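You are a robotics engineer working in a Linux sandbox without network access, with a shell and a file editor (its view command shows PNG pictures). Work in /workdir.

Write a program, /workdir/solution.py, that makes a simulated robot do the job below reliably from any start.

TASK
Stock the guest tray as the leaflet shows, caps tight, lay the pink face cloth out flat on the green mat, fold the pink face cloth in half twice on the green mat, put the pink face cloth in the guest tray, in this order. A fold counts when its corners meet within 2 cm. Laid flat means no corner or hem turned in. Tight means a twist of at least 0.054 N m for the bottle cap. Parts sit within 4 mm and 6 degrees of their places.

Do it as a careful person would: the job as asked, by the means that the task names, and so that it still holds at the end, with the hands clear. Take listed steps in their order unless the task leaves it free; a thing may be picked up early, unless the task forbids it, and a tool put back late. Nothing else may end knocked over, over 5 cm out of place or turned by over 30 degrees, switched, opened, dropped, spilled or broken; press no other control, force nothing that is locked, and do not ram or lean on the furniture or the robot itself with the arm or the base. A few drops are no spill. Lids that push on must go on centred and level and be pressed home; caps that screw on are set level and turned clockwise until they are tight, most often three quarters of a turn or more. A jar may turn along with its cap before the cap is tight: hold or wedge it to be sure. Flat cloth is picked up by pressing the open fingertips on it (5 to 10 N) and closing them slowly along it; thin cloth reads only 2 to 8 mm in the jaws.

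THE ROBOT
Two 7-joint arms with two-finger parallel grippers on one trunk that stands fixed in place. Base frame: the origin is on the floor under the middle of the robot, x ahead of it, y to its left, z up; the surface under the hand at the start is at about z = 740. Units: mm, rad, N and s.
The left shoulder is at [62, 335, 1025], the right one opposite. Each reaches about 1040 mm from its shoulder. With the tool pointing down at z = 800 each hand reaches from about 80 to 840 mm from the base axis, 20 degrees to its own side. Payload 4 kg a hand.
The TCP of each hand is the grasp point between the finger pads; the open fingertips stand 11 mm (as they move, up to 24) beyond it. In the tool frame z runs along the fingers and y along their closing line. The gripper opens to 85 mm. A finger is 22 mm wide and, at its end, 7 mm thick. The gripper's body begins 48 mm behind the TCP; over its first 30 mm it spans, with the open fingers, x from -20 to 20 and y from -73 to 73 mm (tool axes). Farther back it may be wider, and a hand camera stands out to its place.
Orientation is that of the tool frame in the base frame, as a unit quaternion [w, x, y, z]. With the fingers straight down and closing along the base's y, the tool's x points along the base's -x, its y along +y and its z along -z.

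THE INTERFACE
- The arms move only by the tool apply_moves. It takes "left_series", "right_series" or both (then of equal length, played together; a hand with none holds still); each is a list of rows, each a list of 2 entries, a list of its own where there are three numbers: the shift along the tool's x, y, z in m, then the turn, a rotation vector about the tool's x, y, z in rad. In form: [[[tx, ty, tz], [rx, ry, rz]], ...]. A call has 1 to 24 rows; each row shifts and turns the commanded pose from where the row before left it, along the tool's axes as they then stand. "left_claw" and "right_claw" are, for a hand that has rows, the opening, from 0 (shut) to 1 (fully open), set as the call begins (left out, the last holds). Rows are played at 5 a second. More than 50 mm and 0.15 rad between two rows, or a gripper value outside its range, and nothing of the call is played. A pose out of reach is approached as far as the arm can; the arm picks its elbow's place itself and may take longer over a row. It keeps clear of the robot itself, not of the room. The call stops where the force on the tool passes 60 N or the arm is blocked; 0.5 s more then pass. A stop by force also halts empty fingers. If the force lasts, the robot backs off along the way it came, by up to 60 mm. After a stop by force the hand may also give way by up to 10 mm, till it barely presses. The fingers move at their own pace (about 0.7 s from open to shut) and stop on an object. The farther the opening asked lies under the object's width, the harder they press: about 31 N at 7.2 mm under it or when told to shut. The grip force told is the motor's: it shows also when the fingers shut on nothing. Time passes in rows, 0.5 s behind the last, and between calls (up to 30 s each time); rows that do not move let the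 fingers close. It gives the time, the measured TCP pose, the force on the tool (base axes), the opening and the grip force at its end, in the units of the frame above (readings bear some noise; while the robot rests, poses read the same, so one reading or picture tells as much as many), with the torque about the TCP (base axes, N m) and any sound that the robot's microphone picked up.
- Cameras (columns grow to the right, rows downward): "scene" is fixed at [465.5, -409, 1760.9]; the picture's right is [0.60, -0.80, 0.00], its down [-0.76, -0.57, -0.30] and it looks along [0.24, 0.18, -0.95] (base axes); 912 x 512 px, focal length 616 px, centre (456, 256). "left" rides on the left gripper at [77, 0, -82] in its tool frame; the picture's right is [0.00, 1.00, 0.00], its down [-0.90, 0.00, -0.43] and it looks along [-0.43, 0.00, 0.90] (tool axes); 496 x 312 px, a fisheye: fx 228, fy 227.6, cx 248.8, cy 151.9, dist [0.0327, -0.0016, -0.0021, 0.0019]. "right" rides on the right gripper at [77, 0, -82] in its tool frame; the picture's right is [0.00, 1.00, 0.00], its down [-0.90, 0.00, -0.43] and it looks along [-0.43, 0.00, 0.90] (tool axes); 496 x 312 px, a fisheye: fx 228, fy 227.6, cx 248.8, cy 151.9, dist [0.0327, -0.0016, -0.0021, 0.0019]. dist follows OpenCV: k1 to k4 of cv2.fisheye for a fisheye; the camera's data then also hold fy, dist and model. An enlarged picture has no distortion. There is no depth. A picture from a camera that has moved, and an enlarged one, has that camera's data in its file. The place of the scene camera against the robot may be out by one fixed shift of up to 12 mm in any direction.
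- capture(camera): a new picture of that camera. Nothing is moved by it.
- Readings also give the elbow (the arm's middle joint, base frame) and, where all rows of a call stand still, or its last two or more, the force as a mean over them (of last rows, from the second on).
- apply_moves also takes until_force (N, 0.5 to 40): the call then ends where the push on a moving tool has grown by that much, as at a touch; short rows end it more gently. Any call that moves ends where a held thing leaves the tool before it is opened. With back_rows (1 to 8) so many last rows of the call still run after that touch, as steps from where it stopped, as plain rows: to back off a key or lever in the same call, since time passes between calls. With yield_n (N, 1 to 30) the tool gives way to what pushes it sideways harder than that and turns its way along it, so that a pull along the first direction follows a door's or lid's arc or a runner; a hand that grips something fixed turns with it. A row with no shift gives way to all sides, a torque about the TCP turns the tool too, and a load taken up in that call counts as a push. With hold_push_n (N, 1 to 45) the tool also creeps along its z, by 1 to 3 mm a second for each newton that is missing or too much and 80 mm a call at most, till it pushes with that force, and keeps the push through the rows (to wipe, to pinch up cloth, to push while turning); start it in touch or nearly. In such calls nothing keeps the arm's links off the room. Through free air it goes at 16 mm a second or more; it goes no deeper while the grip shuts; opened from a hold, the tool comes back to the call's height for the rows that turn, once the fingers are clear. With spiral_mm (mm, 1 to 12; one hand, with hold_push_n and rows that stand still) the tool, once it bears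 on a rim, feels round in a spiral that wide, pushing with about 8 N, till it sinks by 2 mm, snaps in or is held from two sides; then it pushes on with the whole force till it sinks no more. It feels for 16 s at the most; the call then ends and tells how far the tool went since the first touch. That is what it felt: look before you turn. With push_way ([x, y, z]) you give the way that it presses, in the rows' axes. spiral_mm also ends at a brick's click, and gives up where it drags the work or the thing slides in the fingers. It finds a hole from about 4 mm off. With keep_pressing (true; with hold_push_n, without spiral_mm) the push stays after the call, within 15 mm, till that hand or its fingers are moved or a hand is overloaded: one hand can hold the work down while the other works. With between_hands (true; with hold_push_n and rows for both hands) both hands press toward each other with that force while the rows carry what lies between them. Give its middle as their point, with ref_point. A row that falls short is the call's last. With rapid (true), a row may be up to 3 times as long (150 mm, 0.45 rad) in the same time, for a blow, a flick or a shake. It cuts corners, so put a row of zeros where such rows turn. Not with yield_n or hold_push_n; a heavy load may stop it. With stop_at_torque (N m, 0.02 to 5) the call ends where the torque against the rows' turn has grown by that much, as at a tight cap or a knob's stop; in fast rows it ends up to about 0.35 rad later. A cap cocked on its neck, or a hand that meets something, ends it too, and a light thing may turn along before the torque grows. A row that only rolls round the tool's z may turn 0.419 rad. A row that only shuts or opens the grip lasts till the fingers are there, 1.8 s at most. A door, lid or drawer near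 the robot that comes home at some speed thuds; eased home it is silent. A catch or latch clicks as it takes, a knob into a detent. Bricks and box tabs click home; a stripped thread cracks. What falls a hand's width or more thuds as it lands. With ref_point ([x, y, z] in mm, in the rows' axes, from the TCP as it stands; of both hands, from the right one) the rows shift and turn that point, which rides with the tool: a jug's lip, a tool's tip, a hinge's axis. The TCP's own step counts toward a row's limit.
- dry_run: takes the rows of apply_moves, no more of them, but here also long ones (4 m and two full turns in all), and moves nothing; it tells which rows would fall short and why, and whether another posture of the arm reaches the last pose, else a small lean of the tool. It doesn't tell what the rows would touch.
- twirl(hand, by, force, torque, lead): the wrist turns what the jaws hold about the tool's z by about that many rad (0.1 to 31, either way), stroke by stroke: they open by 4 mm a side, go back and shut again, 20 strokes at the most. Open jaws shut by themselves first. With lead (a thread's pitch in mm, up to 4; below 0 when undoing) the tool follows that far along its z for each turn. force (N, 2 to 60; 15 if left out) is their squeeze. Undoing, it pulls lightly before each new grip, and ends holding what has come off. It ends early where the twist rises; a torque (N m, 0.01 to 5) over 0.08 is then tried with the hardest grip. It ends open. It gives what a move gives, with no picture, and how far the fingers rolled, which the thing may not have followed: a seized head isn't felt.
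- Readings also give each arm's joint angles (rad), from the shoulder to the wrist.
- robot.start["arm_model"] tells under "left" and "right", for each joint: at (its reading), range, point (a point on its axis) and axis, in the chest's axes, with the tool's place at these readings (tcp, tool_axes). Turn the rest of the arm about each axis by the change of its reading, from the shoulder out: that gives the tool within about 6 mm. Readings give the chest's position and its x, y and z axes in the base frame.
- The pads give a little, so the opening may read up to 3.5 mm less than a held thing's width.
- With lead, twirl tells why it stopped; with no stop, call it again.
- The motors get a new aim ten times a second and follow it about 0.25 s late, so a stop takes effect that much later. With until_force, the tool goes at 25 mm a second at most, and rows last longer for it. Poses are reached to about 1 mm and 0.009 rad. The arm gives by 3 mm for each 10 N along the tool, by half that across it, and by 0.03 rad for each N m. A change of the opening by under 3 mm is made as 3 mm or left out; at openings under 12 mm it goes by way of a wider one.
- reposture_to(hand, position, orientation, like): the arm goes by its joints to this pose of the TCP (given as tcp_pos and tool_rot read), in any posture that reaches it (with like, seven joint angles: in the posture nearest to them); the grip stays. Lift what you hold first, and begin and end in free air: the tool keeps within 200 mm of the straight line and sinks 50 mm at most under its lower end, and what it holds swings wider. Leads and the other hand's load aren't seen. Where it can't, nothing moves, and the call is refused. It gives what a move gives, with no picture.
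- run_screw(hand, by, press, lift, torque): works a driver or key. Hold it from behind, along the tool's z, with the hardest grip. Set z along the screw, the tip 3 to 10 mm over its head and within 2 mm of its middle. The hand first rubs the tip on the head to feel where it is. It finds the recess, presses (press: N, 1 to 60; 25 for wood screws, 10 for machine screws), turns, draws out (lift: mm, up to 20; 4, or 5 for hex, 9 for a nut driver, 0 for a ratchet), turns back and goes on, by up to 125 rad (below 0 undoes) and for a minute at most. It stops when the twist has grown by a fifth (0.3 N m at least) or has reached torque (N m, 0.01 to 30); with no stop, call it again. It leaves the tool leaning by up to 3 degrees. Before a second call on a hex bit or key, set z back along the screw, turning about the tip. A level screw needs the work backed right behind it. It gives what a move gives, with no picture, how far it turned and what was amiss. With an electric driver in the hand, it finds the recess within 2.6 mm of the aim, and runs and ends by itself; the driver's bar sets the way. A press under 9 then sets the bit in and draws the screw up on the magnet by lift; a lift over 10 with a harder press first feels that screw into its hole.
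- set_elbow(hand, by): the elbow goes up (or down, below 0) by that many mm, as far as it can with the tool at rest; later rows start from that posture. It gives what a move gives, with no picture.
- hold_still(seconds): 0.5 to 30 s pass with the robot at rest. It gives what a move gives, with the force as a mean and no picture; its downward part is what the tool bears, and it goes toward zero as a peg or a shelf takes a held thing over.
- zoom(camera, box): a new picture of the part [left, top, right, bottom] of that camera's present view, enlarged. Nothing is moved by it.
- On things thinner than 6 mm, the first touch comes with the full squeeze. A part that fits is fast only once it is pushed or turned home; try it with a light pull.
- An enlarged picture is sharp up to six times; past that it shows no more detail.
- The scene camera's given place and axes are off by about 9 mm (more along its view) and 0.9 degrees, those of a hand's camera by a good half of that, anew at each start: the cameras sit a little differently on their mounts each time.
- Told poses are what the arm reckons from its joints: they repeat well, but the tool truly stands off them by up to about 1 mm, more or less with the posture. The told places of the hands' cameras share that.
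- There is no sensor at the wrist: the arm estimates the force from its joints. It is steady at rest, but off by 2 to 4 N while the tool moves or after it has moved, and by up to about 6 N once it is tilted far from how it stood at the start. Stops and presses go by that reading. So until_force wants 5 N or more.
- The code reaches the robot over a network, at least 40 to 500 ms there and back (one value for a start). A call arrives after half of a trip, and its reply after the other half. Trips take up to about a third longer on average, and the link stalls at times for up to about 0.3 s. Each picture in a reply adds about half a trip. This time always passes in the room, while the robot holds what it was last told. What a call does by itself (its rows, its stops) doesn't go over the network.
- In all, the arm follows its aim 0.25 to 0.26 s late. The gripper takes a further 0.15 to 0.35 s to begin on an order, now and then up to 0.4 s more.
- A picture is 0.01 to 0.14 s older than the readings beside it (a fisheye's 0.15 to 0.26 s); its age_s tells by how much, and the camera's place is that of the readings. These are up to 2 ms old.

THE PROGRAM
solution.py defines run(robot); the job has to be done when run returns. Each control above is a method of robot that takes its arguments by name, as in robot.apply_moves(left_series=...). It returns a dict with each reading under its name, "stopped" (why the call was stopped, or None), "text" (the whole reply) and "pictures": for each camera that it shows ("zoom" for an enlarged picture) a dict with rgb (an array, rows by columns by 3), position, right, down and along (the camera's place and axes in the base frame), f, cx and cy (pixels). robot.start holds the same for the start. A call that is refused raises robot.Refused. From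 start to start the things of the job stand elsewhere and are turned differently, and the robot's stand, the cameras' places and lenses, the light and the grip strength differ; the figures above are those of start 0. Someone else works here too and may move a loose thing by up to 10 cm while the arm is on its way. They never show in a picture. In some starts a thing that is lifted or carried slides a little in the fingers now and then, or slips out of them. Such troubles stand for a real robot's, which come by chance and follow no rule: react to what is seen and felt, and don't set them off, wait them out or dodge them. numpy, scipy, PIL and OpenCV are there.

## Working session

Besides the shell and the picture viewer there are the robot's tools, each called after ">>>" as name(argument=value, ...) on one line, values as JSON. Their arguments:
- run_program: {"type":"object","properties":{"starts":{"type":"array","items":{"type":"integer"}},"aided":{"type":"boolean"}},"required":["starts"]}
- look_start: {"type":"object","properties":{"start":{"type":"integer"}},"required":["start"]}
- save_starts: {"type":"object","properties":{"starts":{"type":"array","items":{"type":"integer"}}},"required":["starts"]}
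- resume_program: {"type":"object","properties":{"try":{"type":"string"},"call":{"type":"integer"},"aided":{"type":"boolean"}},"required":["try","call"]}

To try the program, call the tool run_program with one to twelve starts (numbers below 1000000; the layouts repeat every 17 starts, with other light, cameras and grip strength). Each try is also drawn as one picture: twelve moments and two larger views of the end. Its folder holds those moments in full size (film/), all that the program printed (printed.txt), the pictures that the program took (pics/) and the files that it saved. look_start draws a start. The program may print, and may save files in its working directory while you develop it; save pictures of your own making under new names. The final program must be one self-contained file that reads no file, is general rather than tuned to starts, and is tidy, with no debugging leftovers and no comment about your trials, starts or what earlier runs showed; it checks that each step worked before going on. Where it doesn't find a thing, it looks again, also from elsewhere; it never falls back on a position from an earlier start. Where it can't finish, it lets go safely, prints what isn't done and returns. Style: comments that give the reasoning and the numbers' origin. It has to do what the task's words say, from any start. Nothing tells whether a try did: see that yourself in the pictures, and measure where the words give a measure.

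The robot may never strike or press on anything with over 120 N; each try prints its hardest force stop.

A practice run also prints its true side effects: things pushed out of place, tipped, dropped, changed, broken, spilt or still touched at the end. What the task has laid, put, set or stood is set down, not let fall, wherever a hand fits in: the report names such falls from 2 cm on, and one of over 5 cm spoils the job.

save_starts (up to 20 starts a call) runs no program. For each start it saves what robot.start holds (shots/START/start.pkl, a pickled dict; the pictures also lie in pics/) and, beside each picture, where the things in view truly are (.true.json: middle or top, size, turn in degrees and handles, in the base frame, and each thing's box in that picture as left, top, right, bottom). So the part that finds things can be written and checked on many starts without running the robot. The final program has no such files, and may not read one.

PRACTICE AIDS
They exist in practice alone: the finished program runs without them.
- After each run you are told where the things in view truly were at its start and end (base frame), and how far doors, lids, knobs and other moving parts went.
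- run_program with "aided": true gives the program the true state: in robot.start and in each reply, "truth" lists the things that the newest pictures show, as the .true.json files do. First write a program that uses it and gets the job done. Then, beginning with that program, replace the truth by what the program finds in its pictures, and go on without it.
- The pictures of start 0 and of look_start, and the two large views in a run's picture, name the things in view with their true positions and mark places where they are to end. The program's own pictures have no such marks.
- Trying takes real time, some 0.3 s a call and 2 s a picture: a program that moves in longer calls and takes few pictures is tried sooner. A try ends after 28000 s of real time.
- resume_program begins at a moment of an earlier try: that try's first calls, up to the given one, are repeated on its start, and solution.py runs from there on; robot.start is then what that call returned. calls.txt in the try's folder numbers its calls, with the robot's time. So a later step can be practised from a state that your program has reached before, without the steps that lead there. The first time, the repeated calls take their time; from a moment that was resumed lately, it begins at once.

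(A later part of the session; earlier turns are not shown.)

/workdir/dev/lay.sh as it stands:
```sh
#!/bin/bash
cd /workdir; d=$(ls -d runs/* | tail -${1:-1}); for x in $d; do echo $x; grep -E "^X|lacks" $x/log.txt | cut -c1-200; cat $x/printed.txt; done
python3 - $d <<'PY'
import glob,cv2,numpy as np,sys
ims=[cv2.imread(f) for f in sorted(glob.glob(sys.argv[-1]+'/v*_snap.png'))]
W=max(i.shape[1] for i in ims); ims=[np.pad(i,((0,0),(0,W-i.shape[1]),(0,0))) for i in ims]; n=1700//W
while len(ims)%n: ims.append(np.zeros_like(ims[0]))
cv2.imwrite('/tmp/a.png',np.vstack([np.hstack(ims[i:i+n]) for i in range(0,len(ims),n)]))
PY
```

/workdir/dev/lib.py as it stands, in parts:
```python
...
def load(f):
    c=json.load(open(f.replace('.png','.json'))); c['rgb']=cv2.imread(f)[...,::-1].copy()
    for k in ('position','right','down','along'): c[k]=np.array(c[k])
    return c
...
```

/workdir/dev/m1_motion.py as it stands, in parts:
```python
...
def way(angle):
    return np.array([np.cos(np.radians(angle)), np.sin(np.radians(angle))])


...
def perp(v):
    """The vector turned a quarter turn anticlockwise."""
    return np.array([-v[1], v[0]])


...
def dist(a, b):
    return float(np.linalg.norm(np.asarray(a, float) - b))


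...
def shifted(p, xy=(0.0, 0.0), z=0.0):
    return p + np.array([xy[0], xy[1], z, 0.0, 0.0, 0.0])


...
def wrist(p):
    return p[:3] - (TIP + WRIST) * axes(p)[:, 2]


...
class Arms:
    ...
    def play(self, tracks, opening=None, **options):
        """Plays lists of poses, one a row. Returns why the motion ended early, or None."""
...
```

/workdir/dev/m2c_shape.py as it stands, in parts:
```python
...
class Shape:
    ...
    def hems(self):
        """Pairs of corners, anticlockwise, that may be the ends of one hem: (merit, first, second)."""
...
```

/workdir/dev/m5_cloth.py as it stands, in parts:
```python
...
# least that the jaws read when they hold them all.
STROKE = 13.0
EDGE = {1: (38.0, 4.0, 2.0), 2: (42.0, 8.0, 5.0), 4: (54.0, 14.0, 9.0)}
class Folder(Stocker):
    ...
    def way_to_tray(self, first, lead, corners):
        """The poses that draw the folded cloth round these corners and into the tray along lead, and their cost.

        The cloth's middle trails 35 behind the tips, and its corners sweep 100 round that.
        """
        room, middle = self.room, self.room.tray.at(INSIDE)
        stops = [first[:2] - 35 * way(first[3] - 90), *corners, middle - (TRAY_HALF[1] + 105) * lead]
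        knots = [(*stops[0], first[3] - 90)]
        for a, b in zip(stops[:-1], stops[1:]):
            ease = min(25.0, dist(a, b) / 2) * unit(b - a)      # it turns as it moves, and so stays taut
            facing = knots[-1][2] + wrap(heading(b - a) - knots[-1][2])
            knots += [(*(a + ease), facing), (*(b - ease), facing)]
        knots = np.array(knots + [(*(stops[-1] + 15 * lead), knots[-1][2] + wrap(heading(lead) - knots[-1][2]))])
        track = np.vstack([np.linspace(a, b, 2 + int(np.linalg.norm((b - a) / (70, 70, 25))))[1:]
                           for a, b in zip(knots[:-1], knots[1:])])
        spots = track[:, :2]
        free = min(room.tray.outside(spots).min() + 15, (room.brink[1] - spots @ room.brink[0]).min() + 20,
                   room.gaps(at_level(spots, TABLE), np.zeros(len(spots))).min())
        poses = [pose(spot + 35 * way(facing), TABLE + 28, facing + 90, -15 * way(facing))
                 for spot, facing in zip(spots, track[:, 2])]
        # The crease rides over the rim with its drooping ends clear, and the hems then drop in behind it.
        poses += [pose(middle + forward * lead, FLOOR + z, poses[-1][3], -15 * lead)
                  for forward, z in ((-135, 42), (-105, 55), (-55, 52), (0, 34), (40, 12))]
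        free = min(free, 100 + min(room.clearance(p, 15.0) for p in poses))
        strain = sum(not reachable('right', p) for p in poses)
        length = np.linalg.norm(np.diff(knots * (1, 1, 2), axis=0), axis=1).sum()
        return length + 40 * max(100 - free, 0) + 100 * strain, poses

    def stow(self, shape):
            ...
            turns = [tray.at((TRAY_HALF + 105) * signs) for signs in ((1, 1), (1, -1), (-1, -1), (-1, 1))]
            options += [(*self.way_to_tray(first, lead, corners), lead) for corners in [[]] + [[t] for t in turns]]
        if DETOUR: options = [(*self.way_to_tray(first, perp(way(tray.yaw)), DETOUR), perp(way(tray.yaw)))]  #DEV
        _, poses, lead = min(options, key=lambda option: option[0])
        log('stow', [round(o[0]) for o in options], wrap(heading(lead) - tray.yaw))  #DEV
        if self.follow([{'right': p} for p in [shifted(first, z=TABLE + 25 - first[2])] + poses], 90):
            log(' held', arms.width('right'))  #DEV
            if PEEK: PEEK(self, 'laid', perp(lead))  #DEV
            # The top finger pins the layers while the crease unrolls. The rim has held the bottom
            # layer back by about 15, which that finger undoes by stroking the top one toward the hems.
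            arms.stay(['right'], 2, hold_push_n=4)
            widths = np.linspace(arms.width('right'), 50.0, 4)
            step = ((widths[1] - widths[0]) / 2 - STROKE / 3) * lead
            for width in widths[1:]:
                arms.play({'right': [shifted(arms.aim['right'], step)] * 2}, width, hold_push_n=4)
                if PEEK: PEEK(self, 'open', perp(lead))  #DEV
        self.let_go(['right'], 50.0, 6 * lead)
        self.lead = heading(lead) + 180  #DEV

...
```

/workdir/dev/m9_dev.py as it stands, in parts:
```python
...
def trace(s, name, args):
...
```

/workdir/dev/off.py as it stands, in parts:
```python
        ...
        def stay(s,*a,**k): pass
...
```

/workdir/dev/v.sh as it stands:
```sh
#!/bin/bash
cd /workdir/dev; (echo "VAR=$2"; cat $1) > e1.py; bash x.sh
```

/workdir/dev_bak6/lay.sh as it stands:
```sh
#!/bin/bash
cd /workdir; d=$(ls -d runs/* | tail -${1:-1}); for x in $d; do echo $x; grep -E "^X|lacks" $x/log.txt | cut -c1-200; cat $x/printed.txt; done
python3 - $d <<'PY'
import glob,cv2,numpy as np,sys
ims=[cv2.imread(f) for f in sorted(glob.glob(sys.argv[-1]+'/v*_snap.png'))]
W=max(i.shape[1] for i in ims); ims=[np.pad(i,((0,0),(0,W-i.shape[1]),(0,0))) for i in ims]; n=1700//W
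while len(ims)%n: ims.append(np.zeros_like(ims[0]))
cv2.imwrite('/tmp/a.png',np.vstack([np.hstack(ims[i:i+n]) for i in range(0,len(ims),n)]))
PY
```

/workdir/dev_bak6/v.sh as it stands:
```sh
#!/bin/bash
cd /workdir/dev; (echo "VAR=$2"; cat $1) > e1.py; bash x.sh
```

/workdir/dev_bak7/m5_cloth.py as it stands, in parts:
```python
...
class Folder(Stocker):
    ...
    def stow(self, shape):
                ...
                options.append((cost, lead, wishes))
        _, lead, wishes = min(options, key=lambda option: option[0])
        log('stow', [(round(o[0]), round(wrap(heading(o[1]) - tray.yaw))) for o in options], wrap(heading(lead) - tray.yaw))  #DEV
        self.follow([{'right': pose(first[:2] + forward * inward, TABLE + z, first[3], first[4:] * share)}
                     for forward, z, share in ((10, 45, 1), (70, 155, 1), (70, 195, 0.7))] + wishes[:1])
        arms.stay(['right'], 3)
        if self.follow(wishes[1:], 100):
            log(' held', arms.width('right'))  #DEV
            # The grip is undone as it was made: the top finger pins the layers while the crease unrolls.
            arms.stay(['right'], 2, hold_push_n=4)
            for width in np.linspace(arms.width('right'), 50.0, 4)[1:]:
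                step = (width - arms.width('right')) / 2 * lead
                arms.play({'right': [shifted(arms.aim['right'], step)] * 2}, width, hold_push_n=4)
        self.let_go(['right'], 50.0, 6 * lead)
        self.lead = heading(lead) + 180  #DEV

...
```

View /tmp/a.png

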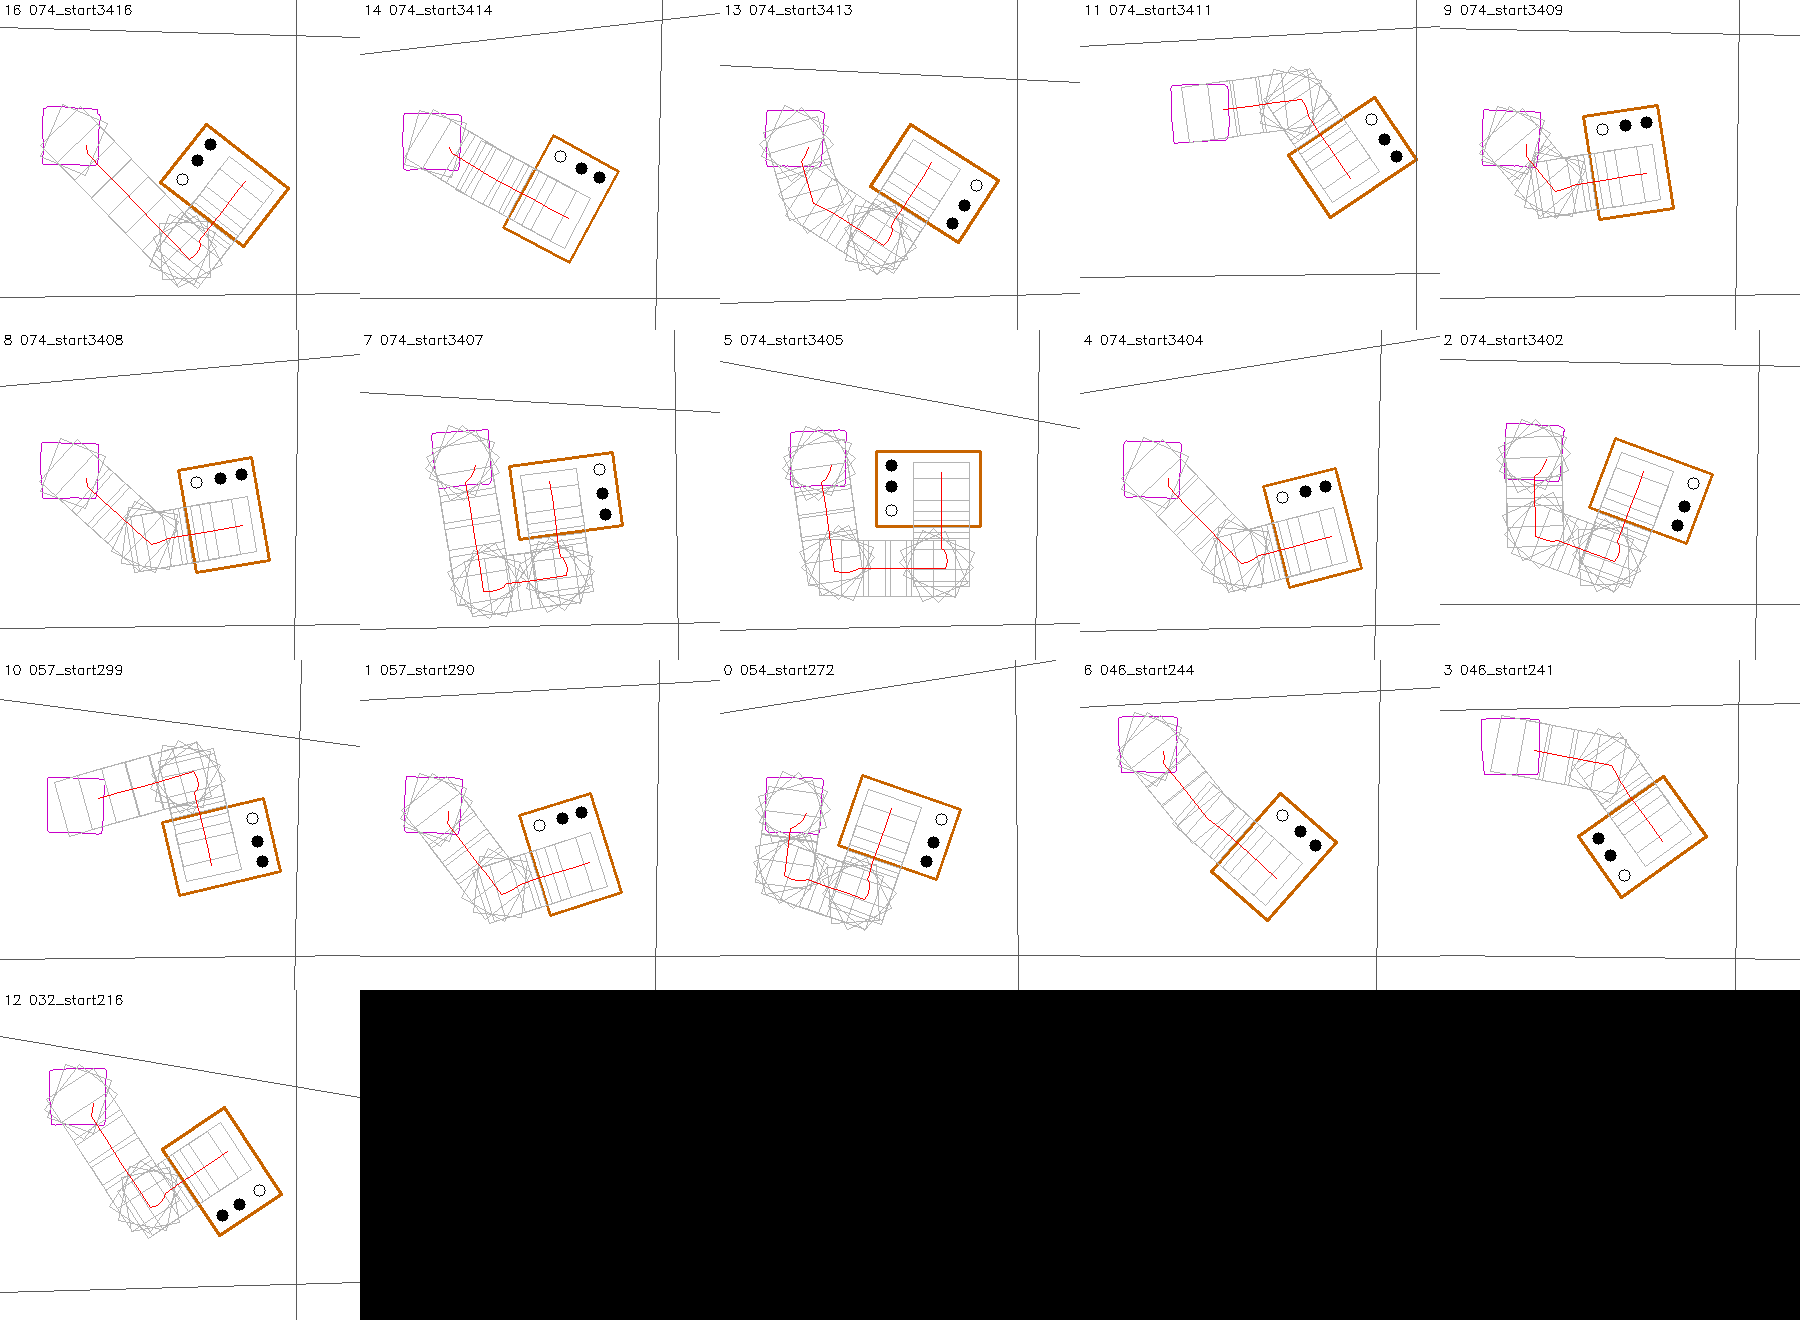

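```bash
cd /workdir; python3 - <<'E'
s=open('dev/m5_cloth.py').read()
s=s.replace("""        The cloth's middle trails 35 behind the tips, and its corners sweep 100 round that.
""","""        The cloth's middle trails 35 behind the tips, and its corners sweep 100 round that. It first
        goes 20 straight on, away from the laundry beside the mat.
""").replace("stops = [first[:2] - 35 * way(first[3] - 90), *corners","stops = [first[:2] - 15 * way(first[3] - 90), *corners")
s=s.replace("""        track = np.vstack([np.linspace(a, b, 2 + int(np.linalg.norm((b - a) / (70, 70, 25))))[1:]
                           for a, b in zip(knots[:-1], knots[1:])])""","""        track = np.vstack([knots[0]] + [np.linspace(a, b, 2 + int(np.linalg.norm((b - a) / (70, 70, 25))))[1:]
                                        for a, b in zip(knots[:-1], knots[1:])])""")
open('dev/m5_cloth.py','w').write(s)
E
bash dev/v.sh e_drag.py "dict(skip=(),detour=((380,-40),(380,-120),(520,-120)),check=1)"
```

```text
built
```

>>> resume_program(try="061_start1714", call=482, aided=true)

```text
start 1714: the program ran to its end; ended at 856 s after 43 calls; force stops 0; side effects: none; picture: runs/076_start1714/film.png
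truly, at the start (base frame, mm): guest tray middle [450.0, -359.0, 750.0], turned 151.0 degrees; little shampoo bottle middle [355.0, -359.0, 780.0], turned 151.0 degrees; little lotion bottle middle [441.0, -407.0, 780.0], turned 151.0 degrees; round soap middle [402.0, -285.0, 757.0], turned 151.0 degrees; bottle cap middle [425.0, -345.0, 753.0], turned 151.0 degrees; bottle cap middle [491.0, -325.0, 753.0], turned 151.0 degrees; pink face cloth middle [819.0, -380.0, 762.0], its own corners [[859.0, -324.0, 743.0], [769.0, -363.0, 743.0], [776.0, -517.0, 743.0], [925.0, -342.0, 744.0]], 33% lying open; green mat top [640.0, -115.0, 740.0], turned -90.0 degrees; guest tray inside top [420.0, -343.0, 745.0], turned 151.0 degrees; yellow t-shirt middle [624.0, 154.0, 763.0], its own corners (two of the hem, then the upper outer ends) [[535.0, 135.0, 742.0], [605.0, 76.0, 755.0], [679.0, 67.0, 751.0], [589.0, 256.0, 741.0]], the middle of its top edge [731.0, 122.0, 754.0], 24% lying open; guest tray leaflet middle [931.0, -40.0, 873.0], turned -84.0 degrees
truly, at the end (base frame, mm): guest tray middle [454.0, -355.0, 750.0], turned 152.0 degrees; little shampoo bottle middle [507.0, -451.0, 780.0], turned 152.0 degrees; little lotion bottle middle [532.0, -405.0, 780.0], turned 152.0 degrees; round soap middle [560.0, -352.0, 757.0], turned 151.0 degrees; bottle cap middle [532.0, -405.0, 814.0], turned -29.0 degrees; bottle cap middle [507.0, -451.0, 814.0], turned -29.0 degrees; pink face cloth middle [426.0, -341.0, 758.0], its own corners [[512.0, -315.0, 756.0], [511.0, -313.0, 764.0], [506.0, -322.0, 773.0], [519.0, -309.0, 748.0]], 26% lying open; green mat top [640.0, -115.0, 740.0], turned -90.0 degrees; guest tray inside top [425.0, -339.0, 745.0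], turned 152.0 degrees; folded blue t-shirt middle [611.0, 394.0, 770.0], turned -89.0 degrees; folded blue t-shirt middle [607.0, 387.0, 750.0], turned -91.0 degrees; yellow t-shirt middle [624.0, 154.0, 763.0], its own corners (two of the hem, then the upper outer ends) [[535.0, 135.0, 742.0], [605.0, 76.0, 755.0], [679.0, 67.0, 751.0], [589.0, 256.0, 741.0]], the middle of its top edge [731.0, 122.0, 754.0], 24% lying open
```

```bash
cd /workdir; bash dev/lay.sh; grep -E "neat|stowed|stow |!" $(ls -d runs/* | tail -1)/log.txt
```

```text
runs/076_start1714
X var {'skip': (), 'detour': ((380, -40), (380, -120), (520, -120)), 'check': 1}
X before   side/lead [[1, 6], [2, -1], [0, -3], [-2, 3]] z [3, 10, 18, 26] spread 9 w 84.80 from tip [200, -389] 180 [0.0, 0.0]
X laid     side/lead [[5, -12], [2, -3], [1, -4], [-3, 7]] z [8, 16, 24, 34] spread 21 w 10.70 from tip [64, -99] 18 [-0.0, -16.0]
X open     side/lead [[5, -11], [2, -3], [0, -4], [-1, 7]] z [8, 16, 24, 33] spread 19 w 23.50 from tip [64, -102] 17 [0.0, -15.0]
X open     side/lead [[5, -11], [1, -3], [-1, -4], [-1, 6]] z [8, 16, 24, 33] spread 18 w 36.80 from tip [66, -105] 16 [0.0, -15.0]
X open     side/lead [[4, -11], [1, -2], [-1, -4], [0, 6]] z [8, 16, 24, 32] spread 18 w 50.40 from tip [65, -106] 15 [0.0, -15.0]
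X end      side/lead [[5, -11], [1, -3], [-1, -4], [-1, 6]] z [8, 16, 24, 33] spread 18 w 70.80 from tip [65, -111] 74 [0.0, -15.0]
X stowed True
stow [1074] 90.00
  ! 828.60 ['right hand out of reach, approached as far as the arm can: row 1']
 stowed? -11.38 [-0.8, -2.4]
 neat? 3 [4.6, 0.0, -3.4, 5.4] 10.30
X stowed True
```

View /tmp/a.png

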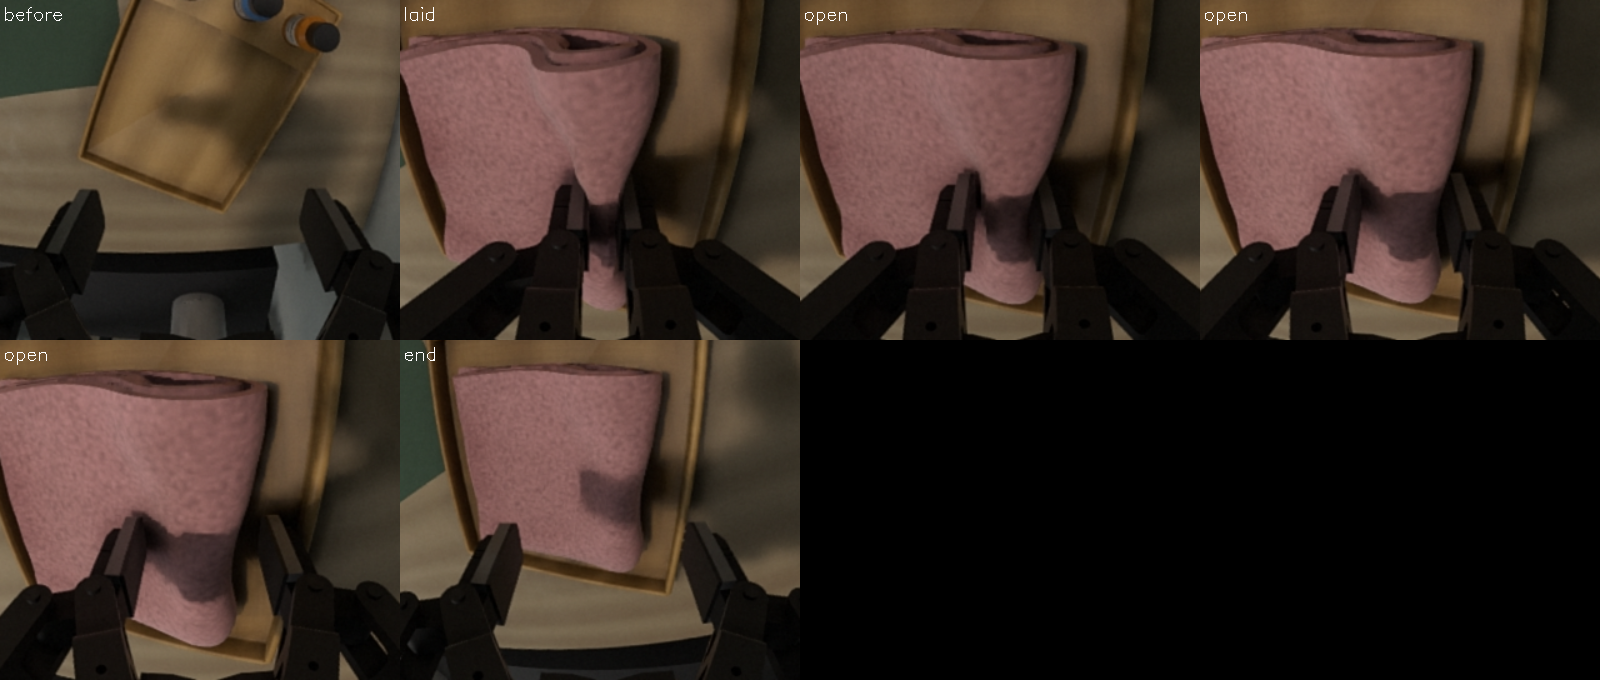

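```bash
cd /workdir; python3 - <<'E'
s=open('dev/m5_cloth.py').read()
s=s.replace("""        # The crease rides over the rim with its drooping ends clear, and the hems then drop in behind it.
""","""        # The crease rides over the rim with its drooping ends clear, and the hems then drop in behind it.
        # The rim holds the bottom layer back by 17; the last step pushes the others back over it.
""").replace("(0, 34), (40, 12))]","(0, 34), (44, 12), (44 - STROKE, 10))]")
s=s.replace("""            # The top finger pins the layers while the crease unrolls. The rim has held the bottom
            # layer back by about 15, which that finger undoes by stroking the top one toward the hems.
            arms.stay(['right'], 2, hold_push_n=4)
            widths = np.linspace(arms.width('right'), 50.0, 4)
            step = ((widths[1] - widths[0]) / 2 - STROKE / 3) * lead
            for width in widths[1:]:
                arms.play({'right': [shifted(arms.aim['right'], step)] * 2}, width, hold_push_n=4)
                if PEEK: PEEK(self, 'open', perp(lead))  #DEV
""","""            # The grip is undone as it was made: the top finger pins the layers while the crease unrolls.
            arms.stay(['right'], 2, hold_push_n=4)
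            for width in np.linspace(arms.width('right'), 50.0, 4)[1:]:
                step = (width - arms.width('right')) / 2 * lead
                arms.play({'right': [shifted(arms.aim['right'], step)] * 2}, width, hold_push_n=4)
""").replace("STROKE = 13.0","STROKE = 24.0")
open('dev/m5_cloth.py','w').write(s)
E
bash dev/v.sh e_drag.py "dict(skip=(),check=1)"
```

```text
built
```

>>> resume_program(try="061_start1714", call=482, aided=true)

```text
start 1714: the program ran to its end; ended at 840 s after 34 calls; force stops 0; side effects: none; picture: runs/077_start1714/film.png
truly, at the start (base frame, mm): guest tray middle [450.0, -359.0, 750.0], turned 151.0 degrees; little shampoo bottle middle [355.0, -359.0, 780.0], turned 151.0 degrees; little lotion bottle middle [441.0, -407.0, 780.0], turned 151.0 degrees; round soap middle [402.0, -285.0, 757.0], turned 151.0 degrees; bottle cap middle [425.0, -345.0, 753.0], turned 151.0 degrees; bottle cap middle [491.0, -325.0, 753.0], turned 151.0 degrees; pink face cloth middle [819.0, -380.0, 762.0], its own corners [[859.0, -324.0, 743.0], [769.0, -363.0, 743.0], [776.0, -517.0, 743.0], [925.0, -342.0, 744.0]], 33% lying open; green mat top [640.0, -115.0, 740.0], turned -90.0 degrees; guest tray inside top [420.0, -343.0, 745.0], turned 151.0 degrees; yellow t-shirt middle [624.0, 154.0, 763.0], its own corners (two of the hem, then the upper outer ends) [[535.0, 135.0, 742.0], [605.0, 76.0, 755.0], [679.0, 67.0, 751.0], [589.0, 256.0, 741.0]], the middle of its top edge [731.0, 122.0, 754.0], 24% lying open; guest tray leaflet middle [931.0, -40.0, 873.0], turned -84.0 degrees
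truly, at the end (base frame, mm): guest tray middle [455.0, -355.0, 750.0], turned 152.0 degrees; little shampoo bottle middle [507.0, -451.0, 780.0], turned 152.0 degrees; little lotion bottle middle [532.0, -405.0, 780.0], turned 152.0 degrees; round soap middle [560.0, -352.0, 757.0], turned 151.0 degrees; bottle cap middle [532.0, -405.0, 814.0], turned -29.0 degrees; bottle cap middle [507.0, -451.0, 814.0], turned -29.0 degrees; pink face cloth middle [431.0, -335.0, 758.0], its own corners [[519.0, -312.0, 755.0], [519.0, -309.0, 763.0], [514.0, -317.0, 773.0], [521.0, -311.0, 748.0]], 25% lying open; green mat top [640.0, -115.0, 740.0], turned -90.0 degrees; guest tray inside top [425.0, -339.0, 745.0], turned 152.0 degrees; folded blue t-shirt middle [611.0, 394.0, 770.0], turned -89.0 degrees; folded blue t-shirt middle [607.0, 387.0, 750.0], turned -91.0 degrees; yellow t-shirt middle [624.0, 154.0, 763.0], its own corners (two of the hem, then the upper outer ends) [[535.0, 135.0, 742.0], [605.0, 76.0, 755.0], [679.0, 67.0, 751.0], [589.0, 256.0, 741.0]], the middle of its top edge [731.0, 122.0, 754.0], 24% lying open
```

```bash
cd /workdir; bash dev/lay.sh; grep -E "neat|stowed|stow |!" $(ls -d runs/* | tail -1)/log.txt; grep -n "out of reach" -B3 -A3 runs/076_start1714/trace.txt | cut -c1-220
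```

```text
runs/077_start1714
X var {'skip': (), 'check': 1}
X before   side/lead [[1, 6], [2, -1], [0, -3], [-2, 3]] z [3, 10, 18, 26] spread 9 w 84.80 from tip [200, -389] 180 [0.0, 0.0]
X laid     side/lead [[2, -3], [1, -1], [0, -4], [-1, 5]] z [8, 15, 23, 33] spread 9 w 10.70 from tip [69, -88] 16 [0.0, -15.0]
X end      side/lead [[2, -3], [1, -1], [0, -4], [-1, 5]] z [8, 15, 23, 33] spread 9 w 69.90 from tip [70, -112] 74 [0.0, -15.0]
X stowed True
stow [7991, 7566, 6842, 7811, 10107, 194, 7658, 1088, 1132, 10236] 90.00
 stowed? -8.67 [-1.8, -8.2]
 neat? 3 [8.3, -3.8, -3.7, -0.2] 6.10
X stowed True
12-[90/818.0] apply r [419.4, -40.9, 766.2, -90.4, 14.7, -0.1] F [-1.3, 1.6, 2.4] Tz 0.06 w 10.5 26.4 E [132, -48, 1328]  
13-[118/822.6] apply r [406.6, -133.5, 767.1, 31.6, -7.7, 12.5] F [-0.3, -0.6, 1.4] Tz -0.16 w 10.7 27.0 E [324, -323, 1352]  
14-[144/827.3] apply r [527.6, -163.3, 767.6, 30.4, -7.1, 12.6] F [-0.4, 1.0, 2.1] Tz 0.28 w 10.5 26.1 E [370, -343, 1309]  
15:[151/828.6] set_e r [527.1, -163.7, 766.9, 30.3, -7.2, 12.7] F [-0.3, 0.1, 2.5] Tz 0.24 w 10.5 26.2 E [364, -316, 1315] {'by': 150} ['right hand out of reach, approached as far as the arm can: row 1']
16-[176/833.2] apply r [405.8, -372.7, 757.9, -28.0, 7.2, 13.8] F [2.3, 5.2, 7.3] Tz 0.27 w 10.7 27.3 E [258, -452, 1375]  
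17-[181/834.1] apply r [405.6, -373.0, 757.9, -28.2, 7.2, 13.7] F [2.2, 4.5, 7.6] Tz 0.29 w 10.7 26.7 E [258, -452, 1375]  
18-[189/835.4] apply r [405.5, -373.3, 758.5, -28.2, 7.2, 13.6] F [1.4, 3.3, 6.1] Tz 0.24 w 10.7 26.8 E [258, -451, 1376] {'hold_push_n': 4} 
```

```bash
cd /workdir; python3 - <<'E'
import re
for run,pat in (('074_start3410',None),('074_start3404',None)):
    L=open(f'runs/{run}/trace.txt').read().split('\n')
    idx=[i for i,l in enumerate(L) if re.search(r'touch|block|stopped: force|passed 60|wall',l) and 'until' not in l]
    print(run,idx[:12])
    for i in idx[:2]:
        for l in L[max(0,i-7):i+3]: print('   ',l[:260])
        print()
E
grep -n "side effects" -r runs/074_start3410/*.txt runs/074_start3404/*.txt | head
```

```text
074_start3410 []
074_start3404 []
```

```bash
cd /workdir; python3 - <<'E'
import re,glob,pickle,numpy as np,ast
# closest elbow and wrist approaches to the wall in recent traces
exec(open('/workdir/dev/off.py').read())
for d in sorted(glob.glob('runs/074_*')):
    ms=sorted(glob.glob(d+'/mark_*.pkl'))
    if not ms: continue
    n,o=pickle.load(open(ms[0],'rb'))['room']['wall']; out=[]; prev=None; ws=[]
    for l in open(d+'/trace.txt'):
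        m=re.match(r'\[\d+/([\d.]+)\] (\w+) r (\[.*?\]) .* E (\[.*?\])',l)
        if not m: continue
        p=np.array(ast.literal_eval(m[3])); e=np.array(ast.literal_eval(m[4]))
        g=o-n@e[:2]; ws.append((round(o-n@wrist(p)[:2]),float(m[1])))
        if prev is not None and g<100: out.append((round(g),float(m[1]),m[2],'from',round(o-n@prev[1][:2]),'dw',round(n@(wrist(p)-wrist(prev[0]))[:2]),'dyaw',round(p[3]-prev[0][3]),'dz',round(p[2]-prev[0][2])))
        prev=(p,e)
    seen=set(); out=[x for x in sorted(out) if x[0]<x[4]-5]
    print(d,round(o),np.round(n,3),'wrist',sorted(ws)[:3]); [print('    ',x) for x in out[:4]]
E
```

```text
runs/074_start3402 639 [-0.009 -1.   ] wrist [(77, 0.9), (156, 673.6), (156, 675.1)]
     (92, 1000.1, 'apply', 'from', 547, 'dw', 97, 'dyaw', 90, 'dz', 272)
runs/074_start3404 585 [-0.017 -1.   ] wrist [(44, 870.6), (44, 872.1), (44, 873.1)]
runs/074_start3405 640 [-0.009 -1.   ] wrist [(77, 826.2), (77, 828.4), (77, 829.7)]
runs/074_start3407 645 [ 0.009 -1.   ] wrist [(87, 1.3), (161, 754.3), (162, 755.2)]
runs/074_start3408 588 [-0.009 -1.   ] wrist [(46, 791.6), (49, 790.2), (51, 787.6)]
runs/074_start3409 590 [-0.009 -1.   ] wrist [(138, 977.2), (141, 975.7), (143, 972.9)]
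     (98, 757.7, 'apply', 'from', 113, 'dw', 26, 'dyaw', 0, 'dz', 0)
runs/074_start3410 588 [-0.009 -1.   ] wrist [(120, 108.0), (120, 108.9), (123, 347.8)]
     (58, 641.1, 'apply', 'from', 355, 'dw', 269, 'dyaw', 39, 'dz', -304)
runs/074_start3411 692 [ 0. -1.] wrist [(115, 1334.4), (117, 1332.9), (118, 1329.9)]
runs/074_start3413 594 [ 0. -1.] wrist [(96, 621.0), (97, 618.9), (97, 624.3)]
runs/074_start3414 587 [-0.017 -1.   ] wrist [(109, 1.4), (119, 354.6), (120, 355.5)]
runs/074_start3416 592 [ 0. -1.] wrist [(71, 810.4), (73, 808.9), (74, 806.3)]
```

```bash
cd /workdir; grep -n -B5 -A4 "/641.1\]" runs/074_start3410/trace.txt | cut -c1-330; echo; grep -n -B8 -A6 "/870.6\]" runs/074_start3404/trace.txt | cut -c1-330; echo;  grep -n -B3 -A2 "/1000.1\]" runs/074_start3402/trace.txt | cut -c1-330; grep -h "  !" runs/074_start3404/log.txt | cut -c1-250 | grep -v until | tail -5
```

```text
334-[912/632.1] apply r [568.3, -16.0, 778.4, 40.5, 0.4, -0.1] F [-0.2, -1.4, 1.2] Tz -0.17 w 30.4 0.0 E [343, -155, 1283]  
335-[913/633.5] apply r [568.5, -16.4, 815.1, 40.5, 0.4, -0.1] F [0.5, 0.2, 1.6] Tz -0.18 w 70.4 0.1 E [332, -162, 1299]  
336-[914/634.4] apply l [329.3, 290.5, 970.0, -8.5, -0.0, -0.1] F [0.0, 0.9, -0.6] Tz 0.05 w 85.1 0.1 E [52, 338, 1445]  
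337-[917/636.8] apply r [589.1, -115.9, 1098.6, 0.2, 14.1, 0.1] F [0.2, 0.1, 1.0] Tz -0.14 w 85.1 0.0 E [217, -236, 1404]  
338-[917/637.6] apply r [588.8, -115.8, 1098.1, 0.1, 14.1, 0.1] F [0.4, 0.0, 0.9] Tz -0.07 w 85.1 0.0 E [217, -235, 1404]  
339:[922/641.1] apply r [614.1, -247.3, 794.1, 38.7, 32.5, 25.8] F [0.2, -1.0, 2.0] Tz 0.0 w 40.0 0.0 E [315, -532, 1291]  
340-[927/645.0] apply l [565.8, 39.2, 914.6, -103.4, 19.5, -2.6] F [0.5, 3.6, -1.7] Tz -0.07 w 40.0 0.1 E [252, 235, 1387]  
341-[930/648.5] apply l [771.8, -179.1, 795.3, -186.0, 34.8, -3.7] F [0.6, 1.6, -0.5] Tz 0.06 w 40.0 0.1 E [378, 74, 1126]  
342-[939/652.1] apply l [772.1, -180.5, 751.0, -186.0, 34.8, -3.9] F [0.8, 2.7, -0.4] Tz -0.26 w 40.0 0.0 E [381, 68, 1098] {'until_force': 12} ['the right upper arm leant on something, up to 52 N']
343-[939/652.1] apply r [617.1, -243.3, 759.5, 39.8, 32.9, 25.8] F [-0.3, -0.8, 2.0] Tz 0.04 w 40.0 0.1 E [341, -536, 1261] {'until_force': 12} 

425-[1486/856.0] apply r [394.2, -318.9, 935.7, 14.6, -0.1, -0.1] F [0.0, 1.1, -1.2] Tz -0.2 w 13.3 19.1 E [130, -313, 1439]  
426-[1505/860.6] apply r [432.2, -465.1, 758.0, 14.6, -3.8, 10.7] F [2.4, -2.4, 1.8] Tz 0.11 w 12.8 18.7 E [319, -415, 1345]  
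427-[1513/862.0] apply r [431.8, -464.3, 757.5, 14.6, -3.8, 11.0] F [1.8, -2.3, 2.7] Tz -0.01 w 12.8 17.9 E [319, -415, 1345] {'hold_push_n': 4} 
428-[1519/863.2] apply r [433.0, -468.1, 756.9, 14.6, -4.0, 11.5] F [2.1, 0.6, 1.7] Tz 0.01 w 25.2 0.0 E [321, -420, 1342] {'hold_push_n': 4} 
429-[1524/864.4] apply r [434.4, -474.7, 754.0, 14.6, -4.0, 11.6] F [0.4, -1.2, 1.2] Tz 0.08 w 38.1 0.6 E [324, -425, 1339] {'hold_push_n': 4} 
430-[1533/866.0] apply r [435.6, -479.4, 752.9, 14.6, -4.0, 11.6] F [1.5, -1.3, -0.6] Tz 0.08 w 50.0 0.0 E [325, -428, 1337] {'hold_push_n': 4} 
431-[1539/867.4] apply r [435.7, -479.6, 752.3, 14.6, -4.0, 11.6] F [1.2, -1.3, 0.2] Tz 0.08 w 50.0 0.0 E [325, -428, 1336]  
432-[1545/869.0] apply r [436.4, -481.8, 776.5, 14.6, -4.0, 11.5] F [1.7, 0.3, -2.7] Tz -0.16 w 50.0 0.1 E [312, -421, 1349]  
433:[1546/870.6] apply r [436.5, -481.8, 811.9, 14.8, -4.2, 11.7] F [0.2, -0.2, -2.4] Tz 0.01 w 70.0 0.0 E [293, -412, 1365]  ['the right forearm leant on something, up to 11 N']
434-[1548/872.1] apply r [437.8, -480.7, 848.6, 15.4, -3.9, 11.8] F [0.6, -0.2, -0.6] Tz -0.09 w 85.2 0.1 E [273, -404, 1380]  ['the right forearm leant on something, up to 15 N', 'stopped in row 3 (right hand): the force on the tool passed its limit at 60 N (the readings are from after the stop); the commanded pose is now the m
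435-[1549/873.1] set_e r [437.7, -480.9, 848.4, 15.4, -3.9, 11.8] F [0.4, 0.3, -0.3] Tz -0.09 w 85.2 0.0 E [273, -404, 1380] {'by': 150} ['right hand out of reach, approached as far as the arm can: row 1', 'the right forearm leant on something, up to 10 N']
436-[1552/876.2] apply r [456.3, -432.0, 917.9, -14.5, -0.1, 0.1] F [0.9, 0.3, -2.2] Tz -0.02 w 85.2 0.1 E [213, -321, 1417]  ['the right forearm leant on something, up to 15 N']
437-[1553/877.1] apply r [456.0, -431.4, 918.0, -14.4, -0.1, 0.0] F [0.8, 0.4, -2.1] Tz -0.02 w 85.2 0.0 E [213, -321, 1417]  
438-[1556/878.9] apply l [328.7, 289.3, 969.8, -8.4, 0.4, 0.1] F [0.0, 0.5, -1.2] Tz -0.11 w 69.5 0.0 E [51, 340, 1445]  
439-[1558/880.7] apply r [372.6, -438.3, 978.8, 0.3, 14.2, 0.0] F [0.5, 0.4, -0.7] Tz -0.2 w 85.2 0.0 E [29, -338, 1444]  

460-[1696/991.5] apply r [539.4, -263.4, 750.7, -5.3, 36.6, -3.3] F [-1.9, -0.6, 6.0] Tz 0.05 w 3.6 23.7 E [282, -73, 1274] {'hold_push_n': 7} 
461-[1703/993.2] apply l [716.9, -176.1, 766.5, -179.8, 26.4, -0.4] F [0.3, -1.4, -3.7] Tz 0.12 w 3.6 24.4 E [379, 71, 1116]  
462-[1703/993.2] apply r [539.7, -263.7, 778.5, -5.3, 36.6, -3.3] F [-0.6, 0.2, -1.4] Tz 0.02 w 3.6 24.5 E [261, -95, 1310]  
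463:[1734/1000.1] apply l [487.9, -63.6, 1050.2, -121.4, -0.0, -15.0] F [0.5, -0.7, -1.7] Tz -0.12 w 3.2 23.6 E [302, 276, 1365]  
464:[1734/1000.1] apply r [486.5, -258.2, 1050.2, 85.2, 0.1, 14.9] F [-1.7, 0.1, -0.1] Tz -0.19 w 3.6 23.8 E [253, -550, 1328]  
465-[1741/1002.0] apply l [487.2, -54.9, 1049.9, -121.4, -0.1, -15.1] F [-0.6, -1.6, -2.2] Tz -0.05 w 3.2 24.2 E [299, 283, 1368] {'until_force': 5} ["stopped in row 5 (right hand): the force on the tool changed by as much as was asked; the commanded pose now lies on the row's line, as far along as the tool got"]
466-[1741/1002.0] apply r [486.5, -266.6, 1050.4, 85.3, 0.0, 15.0] F [-1.8, 1.4, 1.0] Tz -0.03 w 3.6 23.7 E [249, -554, 1327] {'until_force': 5} 
  ! 823.90 ['right hand out of reach, approached as far as the arm can: row 1']
  ! 870.60 ['the right forearm leant on something, up to 11 N']
  ! 872.10 ['the right forearm leant on something, up to 15 N', 'stopped in row 3 (right hand): the force on the tool passed its limit at 60 N (the readings are from after the stop); the commanded pose is now the measured one']
  ! 873.10 ['right hand out of reach, approached as far as the arm can: row 1', 'the right forearm leant on something, up to 10 N']
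  ! 876.20 ['the right forearm leant on something, up to 15 N']
```

```bash
cd /workdir; cat > /tmp/t10.py <<'E'
import re,glob,pickle,numpy as np,ast
exec(open('/workdir/dev/off.py').read())
rows=[]
for d in sorted(glob.glob('runs/0[4-7]*')):
    if not os.path.exists(d+'/trace.txt'): continue
    prev=None
    for l in open(d+'/trace.txt'):
        m=re.match(r'\[\d+/([\d.]+)\] (\w+) r (\[.*?\]) .* E (\[.*?\])',l)
        if not m: continue
        p=np.array(ast.literal_eval(m[3])); e=np.array(ast.literal_eval(m[4]))
        if prev is not None and m[2]=='apply':
            q,f=prev; s=p-q; dw=wrist(p)-wrist(q)
            old=0.9*max(s[3],0)+0.6*max(-s[1],0)+0.15*np.linalg.norm(s[:3])+dist(s[4:],0)
            rows.append((f[1]-e[1],old,s[3],-dw[1],np.linalg.norm(dw),dist(s[4:],0),s[2],f[1],e[1],dist(p[4:],0),dist(q[4:],0),d[5:],m[1]))
        prev=(p,e)
pickle.dump(rows,open('/tmp/el.pkl','wb'))
print(len(rows))
bad=sorted([r for r in rows if r[0]-r[1]>35 and r[8]<-380],key=lambda r:r[1]-r[0])
print(len(bad)); print('drift old dyaw dwall |dw| dlean dz from to lean1 lean0')
for r in bad[:45]: print([round(x) for x in r[:11]],r[11:])
print(sorted(round(r[8]) for r in rows)[:30])
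E
python3 /tmp/t10.py
```

```text
15893
18
drift old dyaw dwall |dw| dlean dz from to lean1 lean0
[524, 178, 92, 143, 419, 54, 269, 45, -479, 16, 45] ('074_start3409', '755.3')
[455, 164, 90, 98, 371, 41, 272, -95, -550, 15, 37] ('074_start3402', '1000.1')
[262, 102, 0, 206, 300, 25, -159, -267, -529, 27, 10] ('069_start1714', '832.4')
[259, 103, 0, 225, 319, 30, -148, -269, -528, 30, 6] ('068_start1714', '831.0')
[240, 102, 0, 208, 302, 25, -158, -270, -510, 26, 6] ('066_start1714', '826.5')
[239, 102, 0, 206, 300, 25, -158, -269, -508, 26, 6] ('064_start1714', '830.1')
[237, 102, 0, 206, 300, 25, -158, -270, -507, 26, 6] ('065_start1714', '826.5')
[230, 97, 49, 84, 219, 21, 172, -200, -430, 18, 29] ('044_start240', '121.7')
[232, 103, -1, 209, 302, 25, -157, -269, -501, 26, 6] ('067_start1714', '827.6')
[297, 195, 39, 268, 468, 32, -304, -235, -532, 41, 14] ('074_start3410', '641.1')
[134, 66, 15, 18, 237, 14, 178, -264, -398, 14, 0] ('046_start242', '913.8')
[157, 98, 0, 164, 263, 15, -176, -268, -425, 16, 6] ('063_start1714', '831.2')
[275, 218, 60, 306, 510, 35, -304, -225, -500, 40, 14] ('074_start3407', '1213.7')
[73, 19, -1, -9, 112, 10, -35, -357, -430, 31, 26] ('074_start3407', '1665.1')
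[130, 77, 0, -2, 412, 10, -262, -333, -463, 25, 18] ('049_start253', '118.8')
[146, 96, 0, 162, 263, 16, -175, -267, -413, 16, 4] ('057_start303', '920.1')
[118, 79, 0, 104, 264, 16, -175, -327, -445, 15, 2] ('054_start283', '1202.0')
[75, 39, 0, 56, 87, 3, -55, -319, -394, 16, 13] ('062_start1714', '837.8')
[-554, -550, -549, -549, -549, -549, -548, -548, -548, -547, -545, -544, -537, -537, -537, -537, -536, -536, -536, -536, -535, -535, -535, -535, -535, -535, -535, -535, -535, -534]
```

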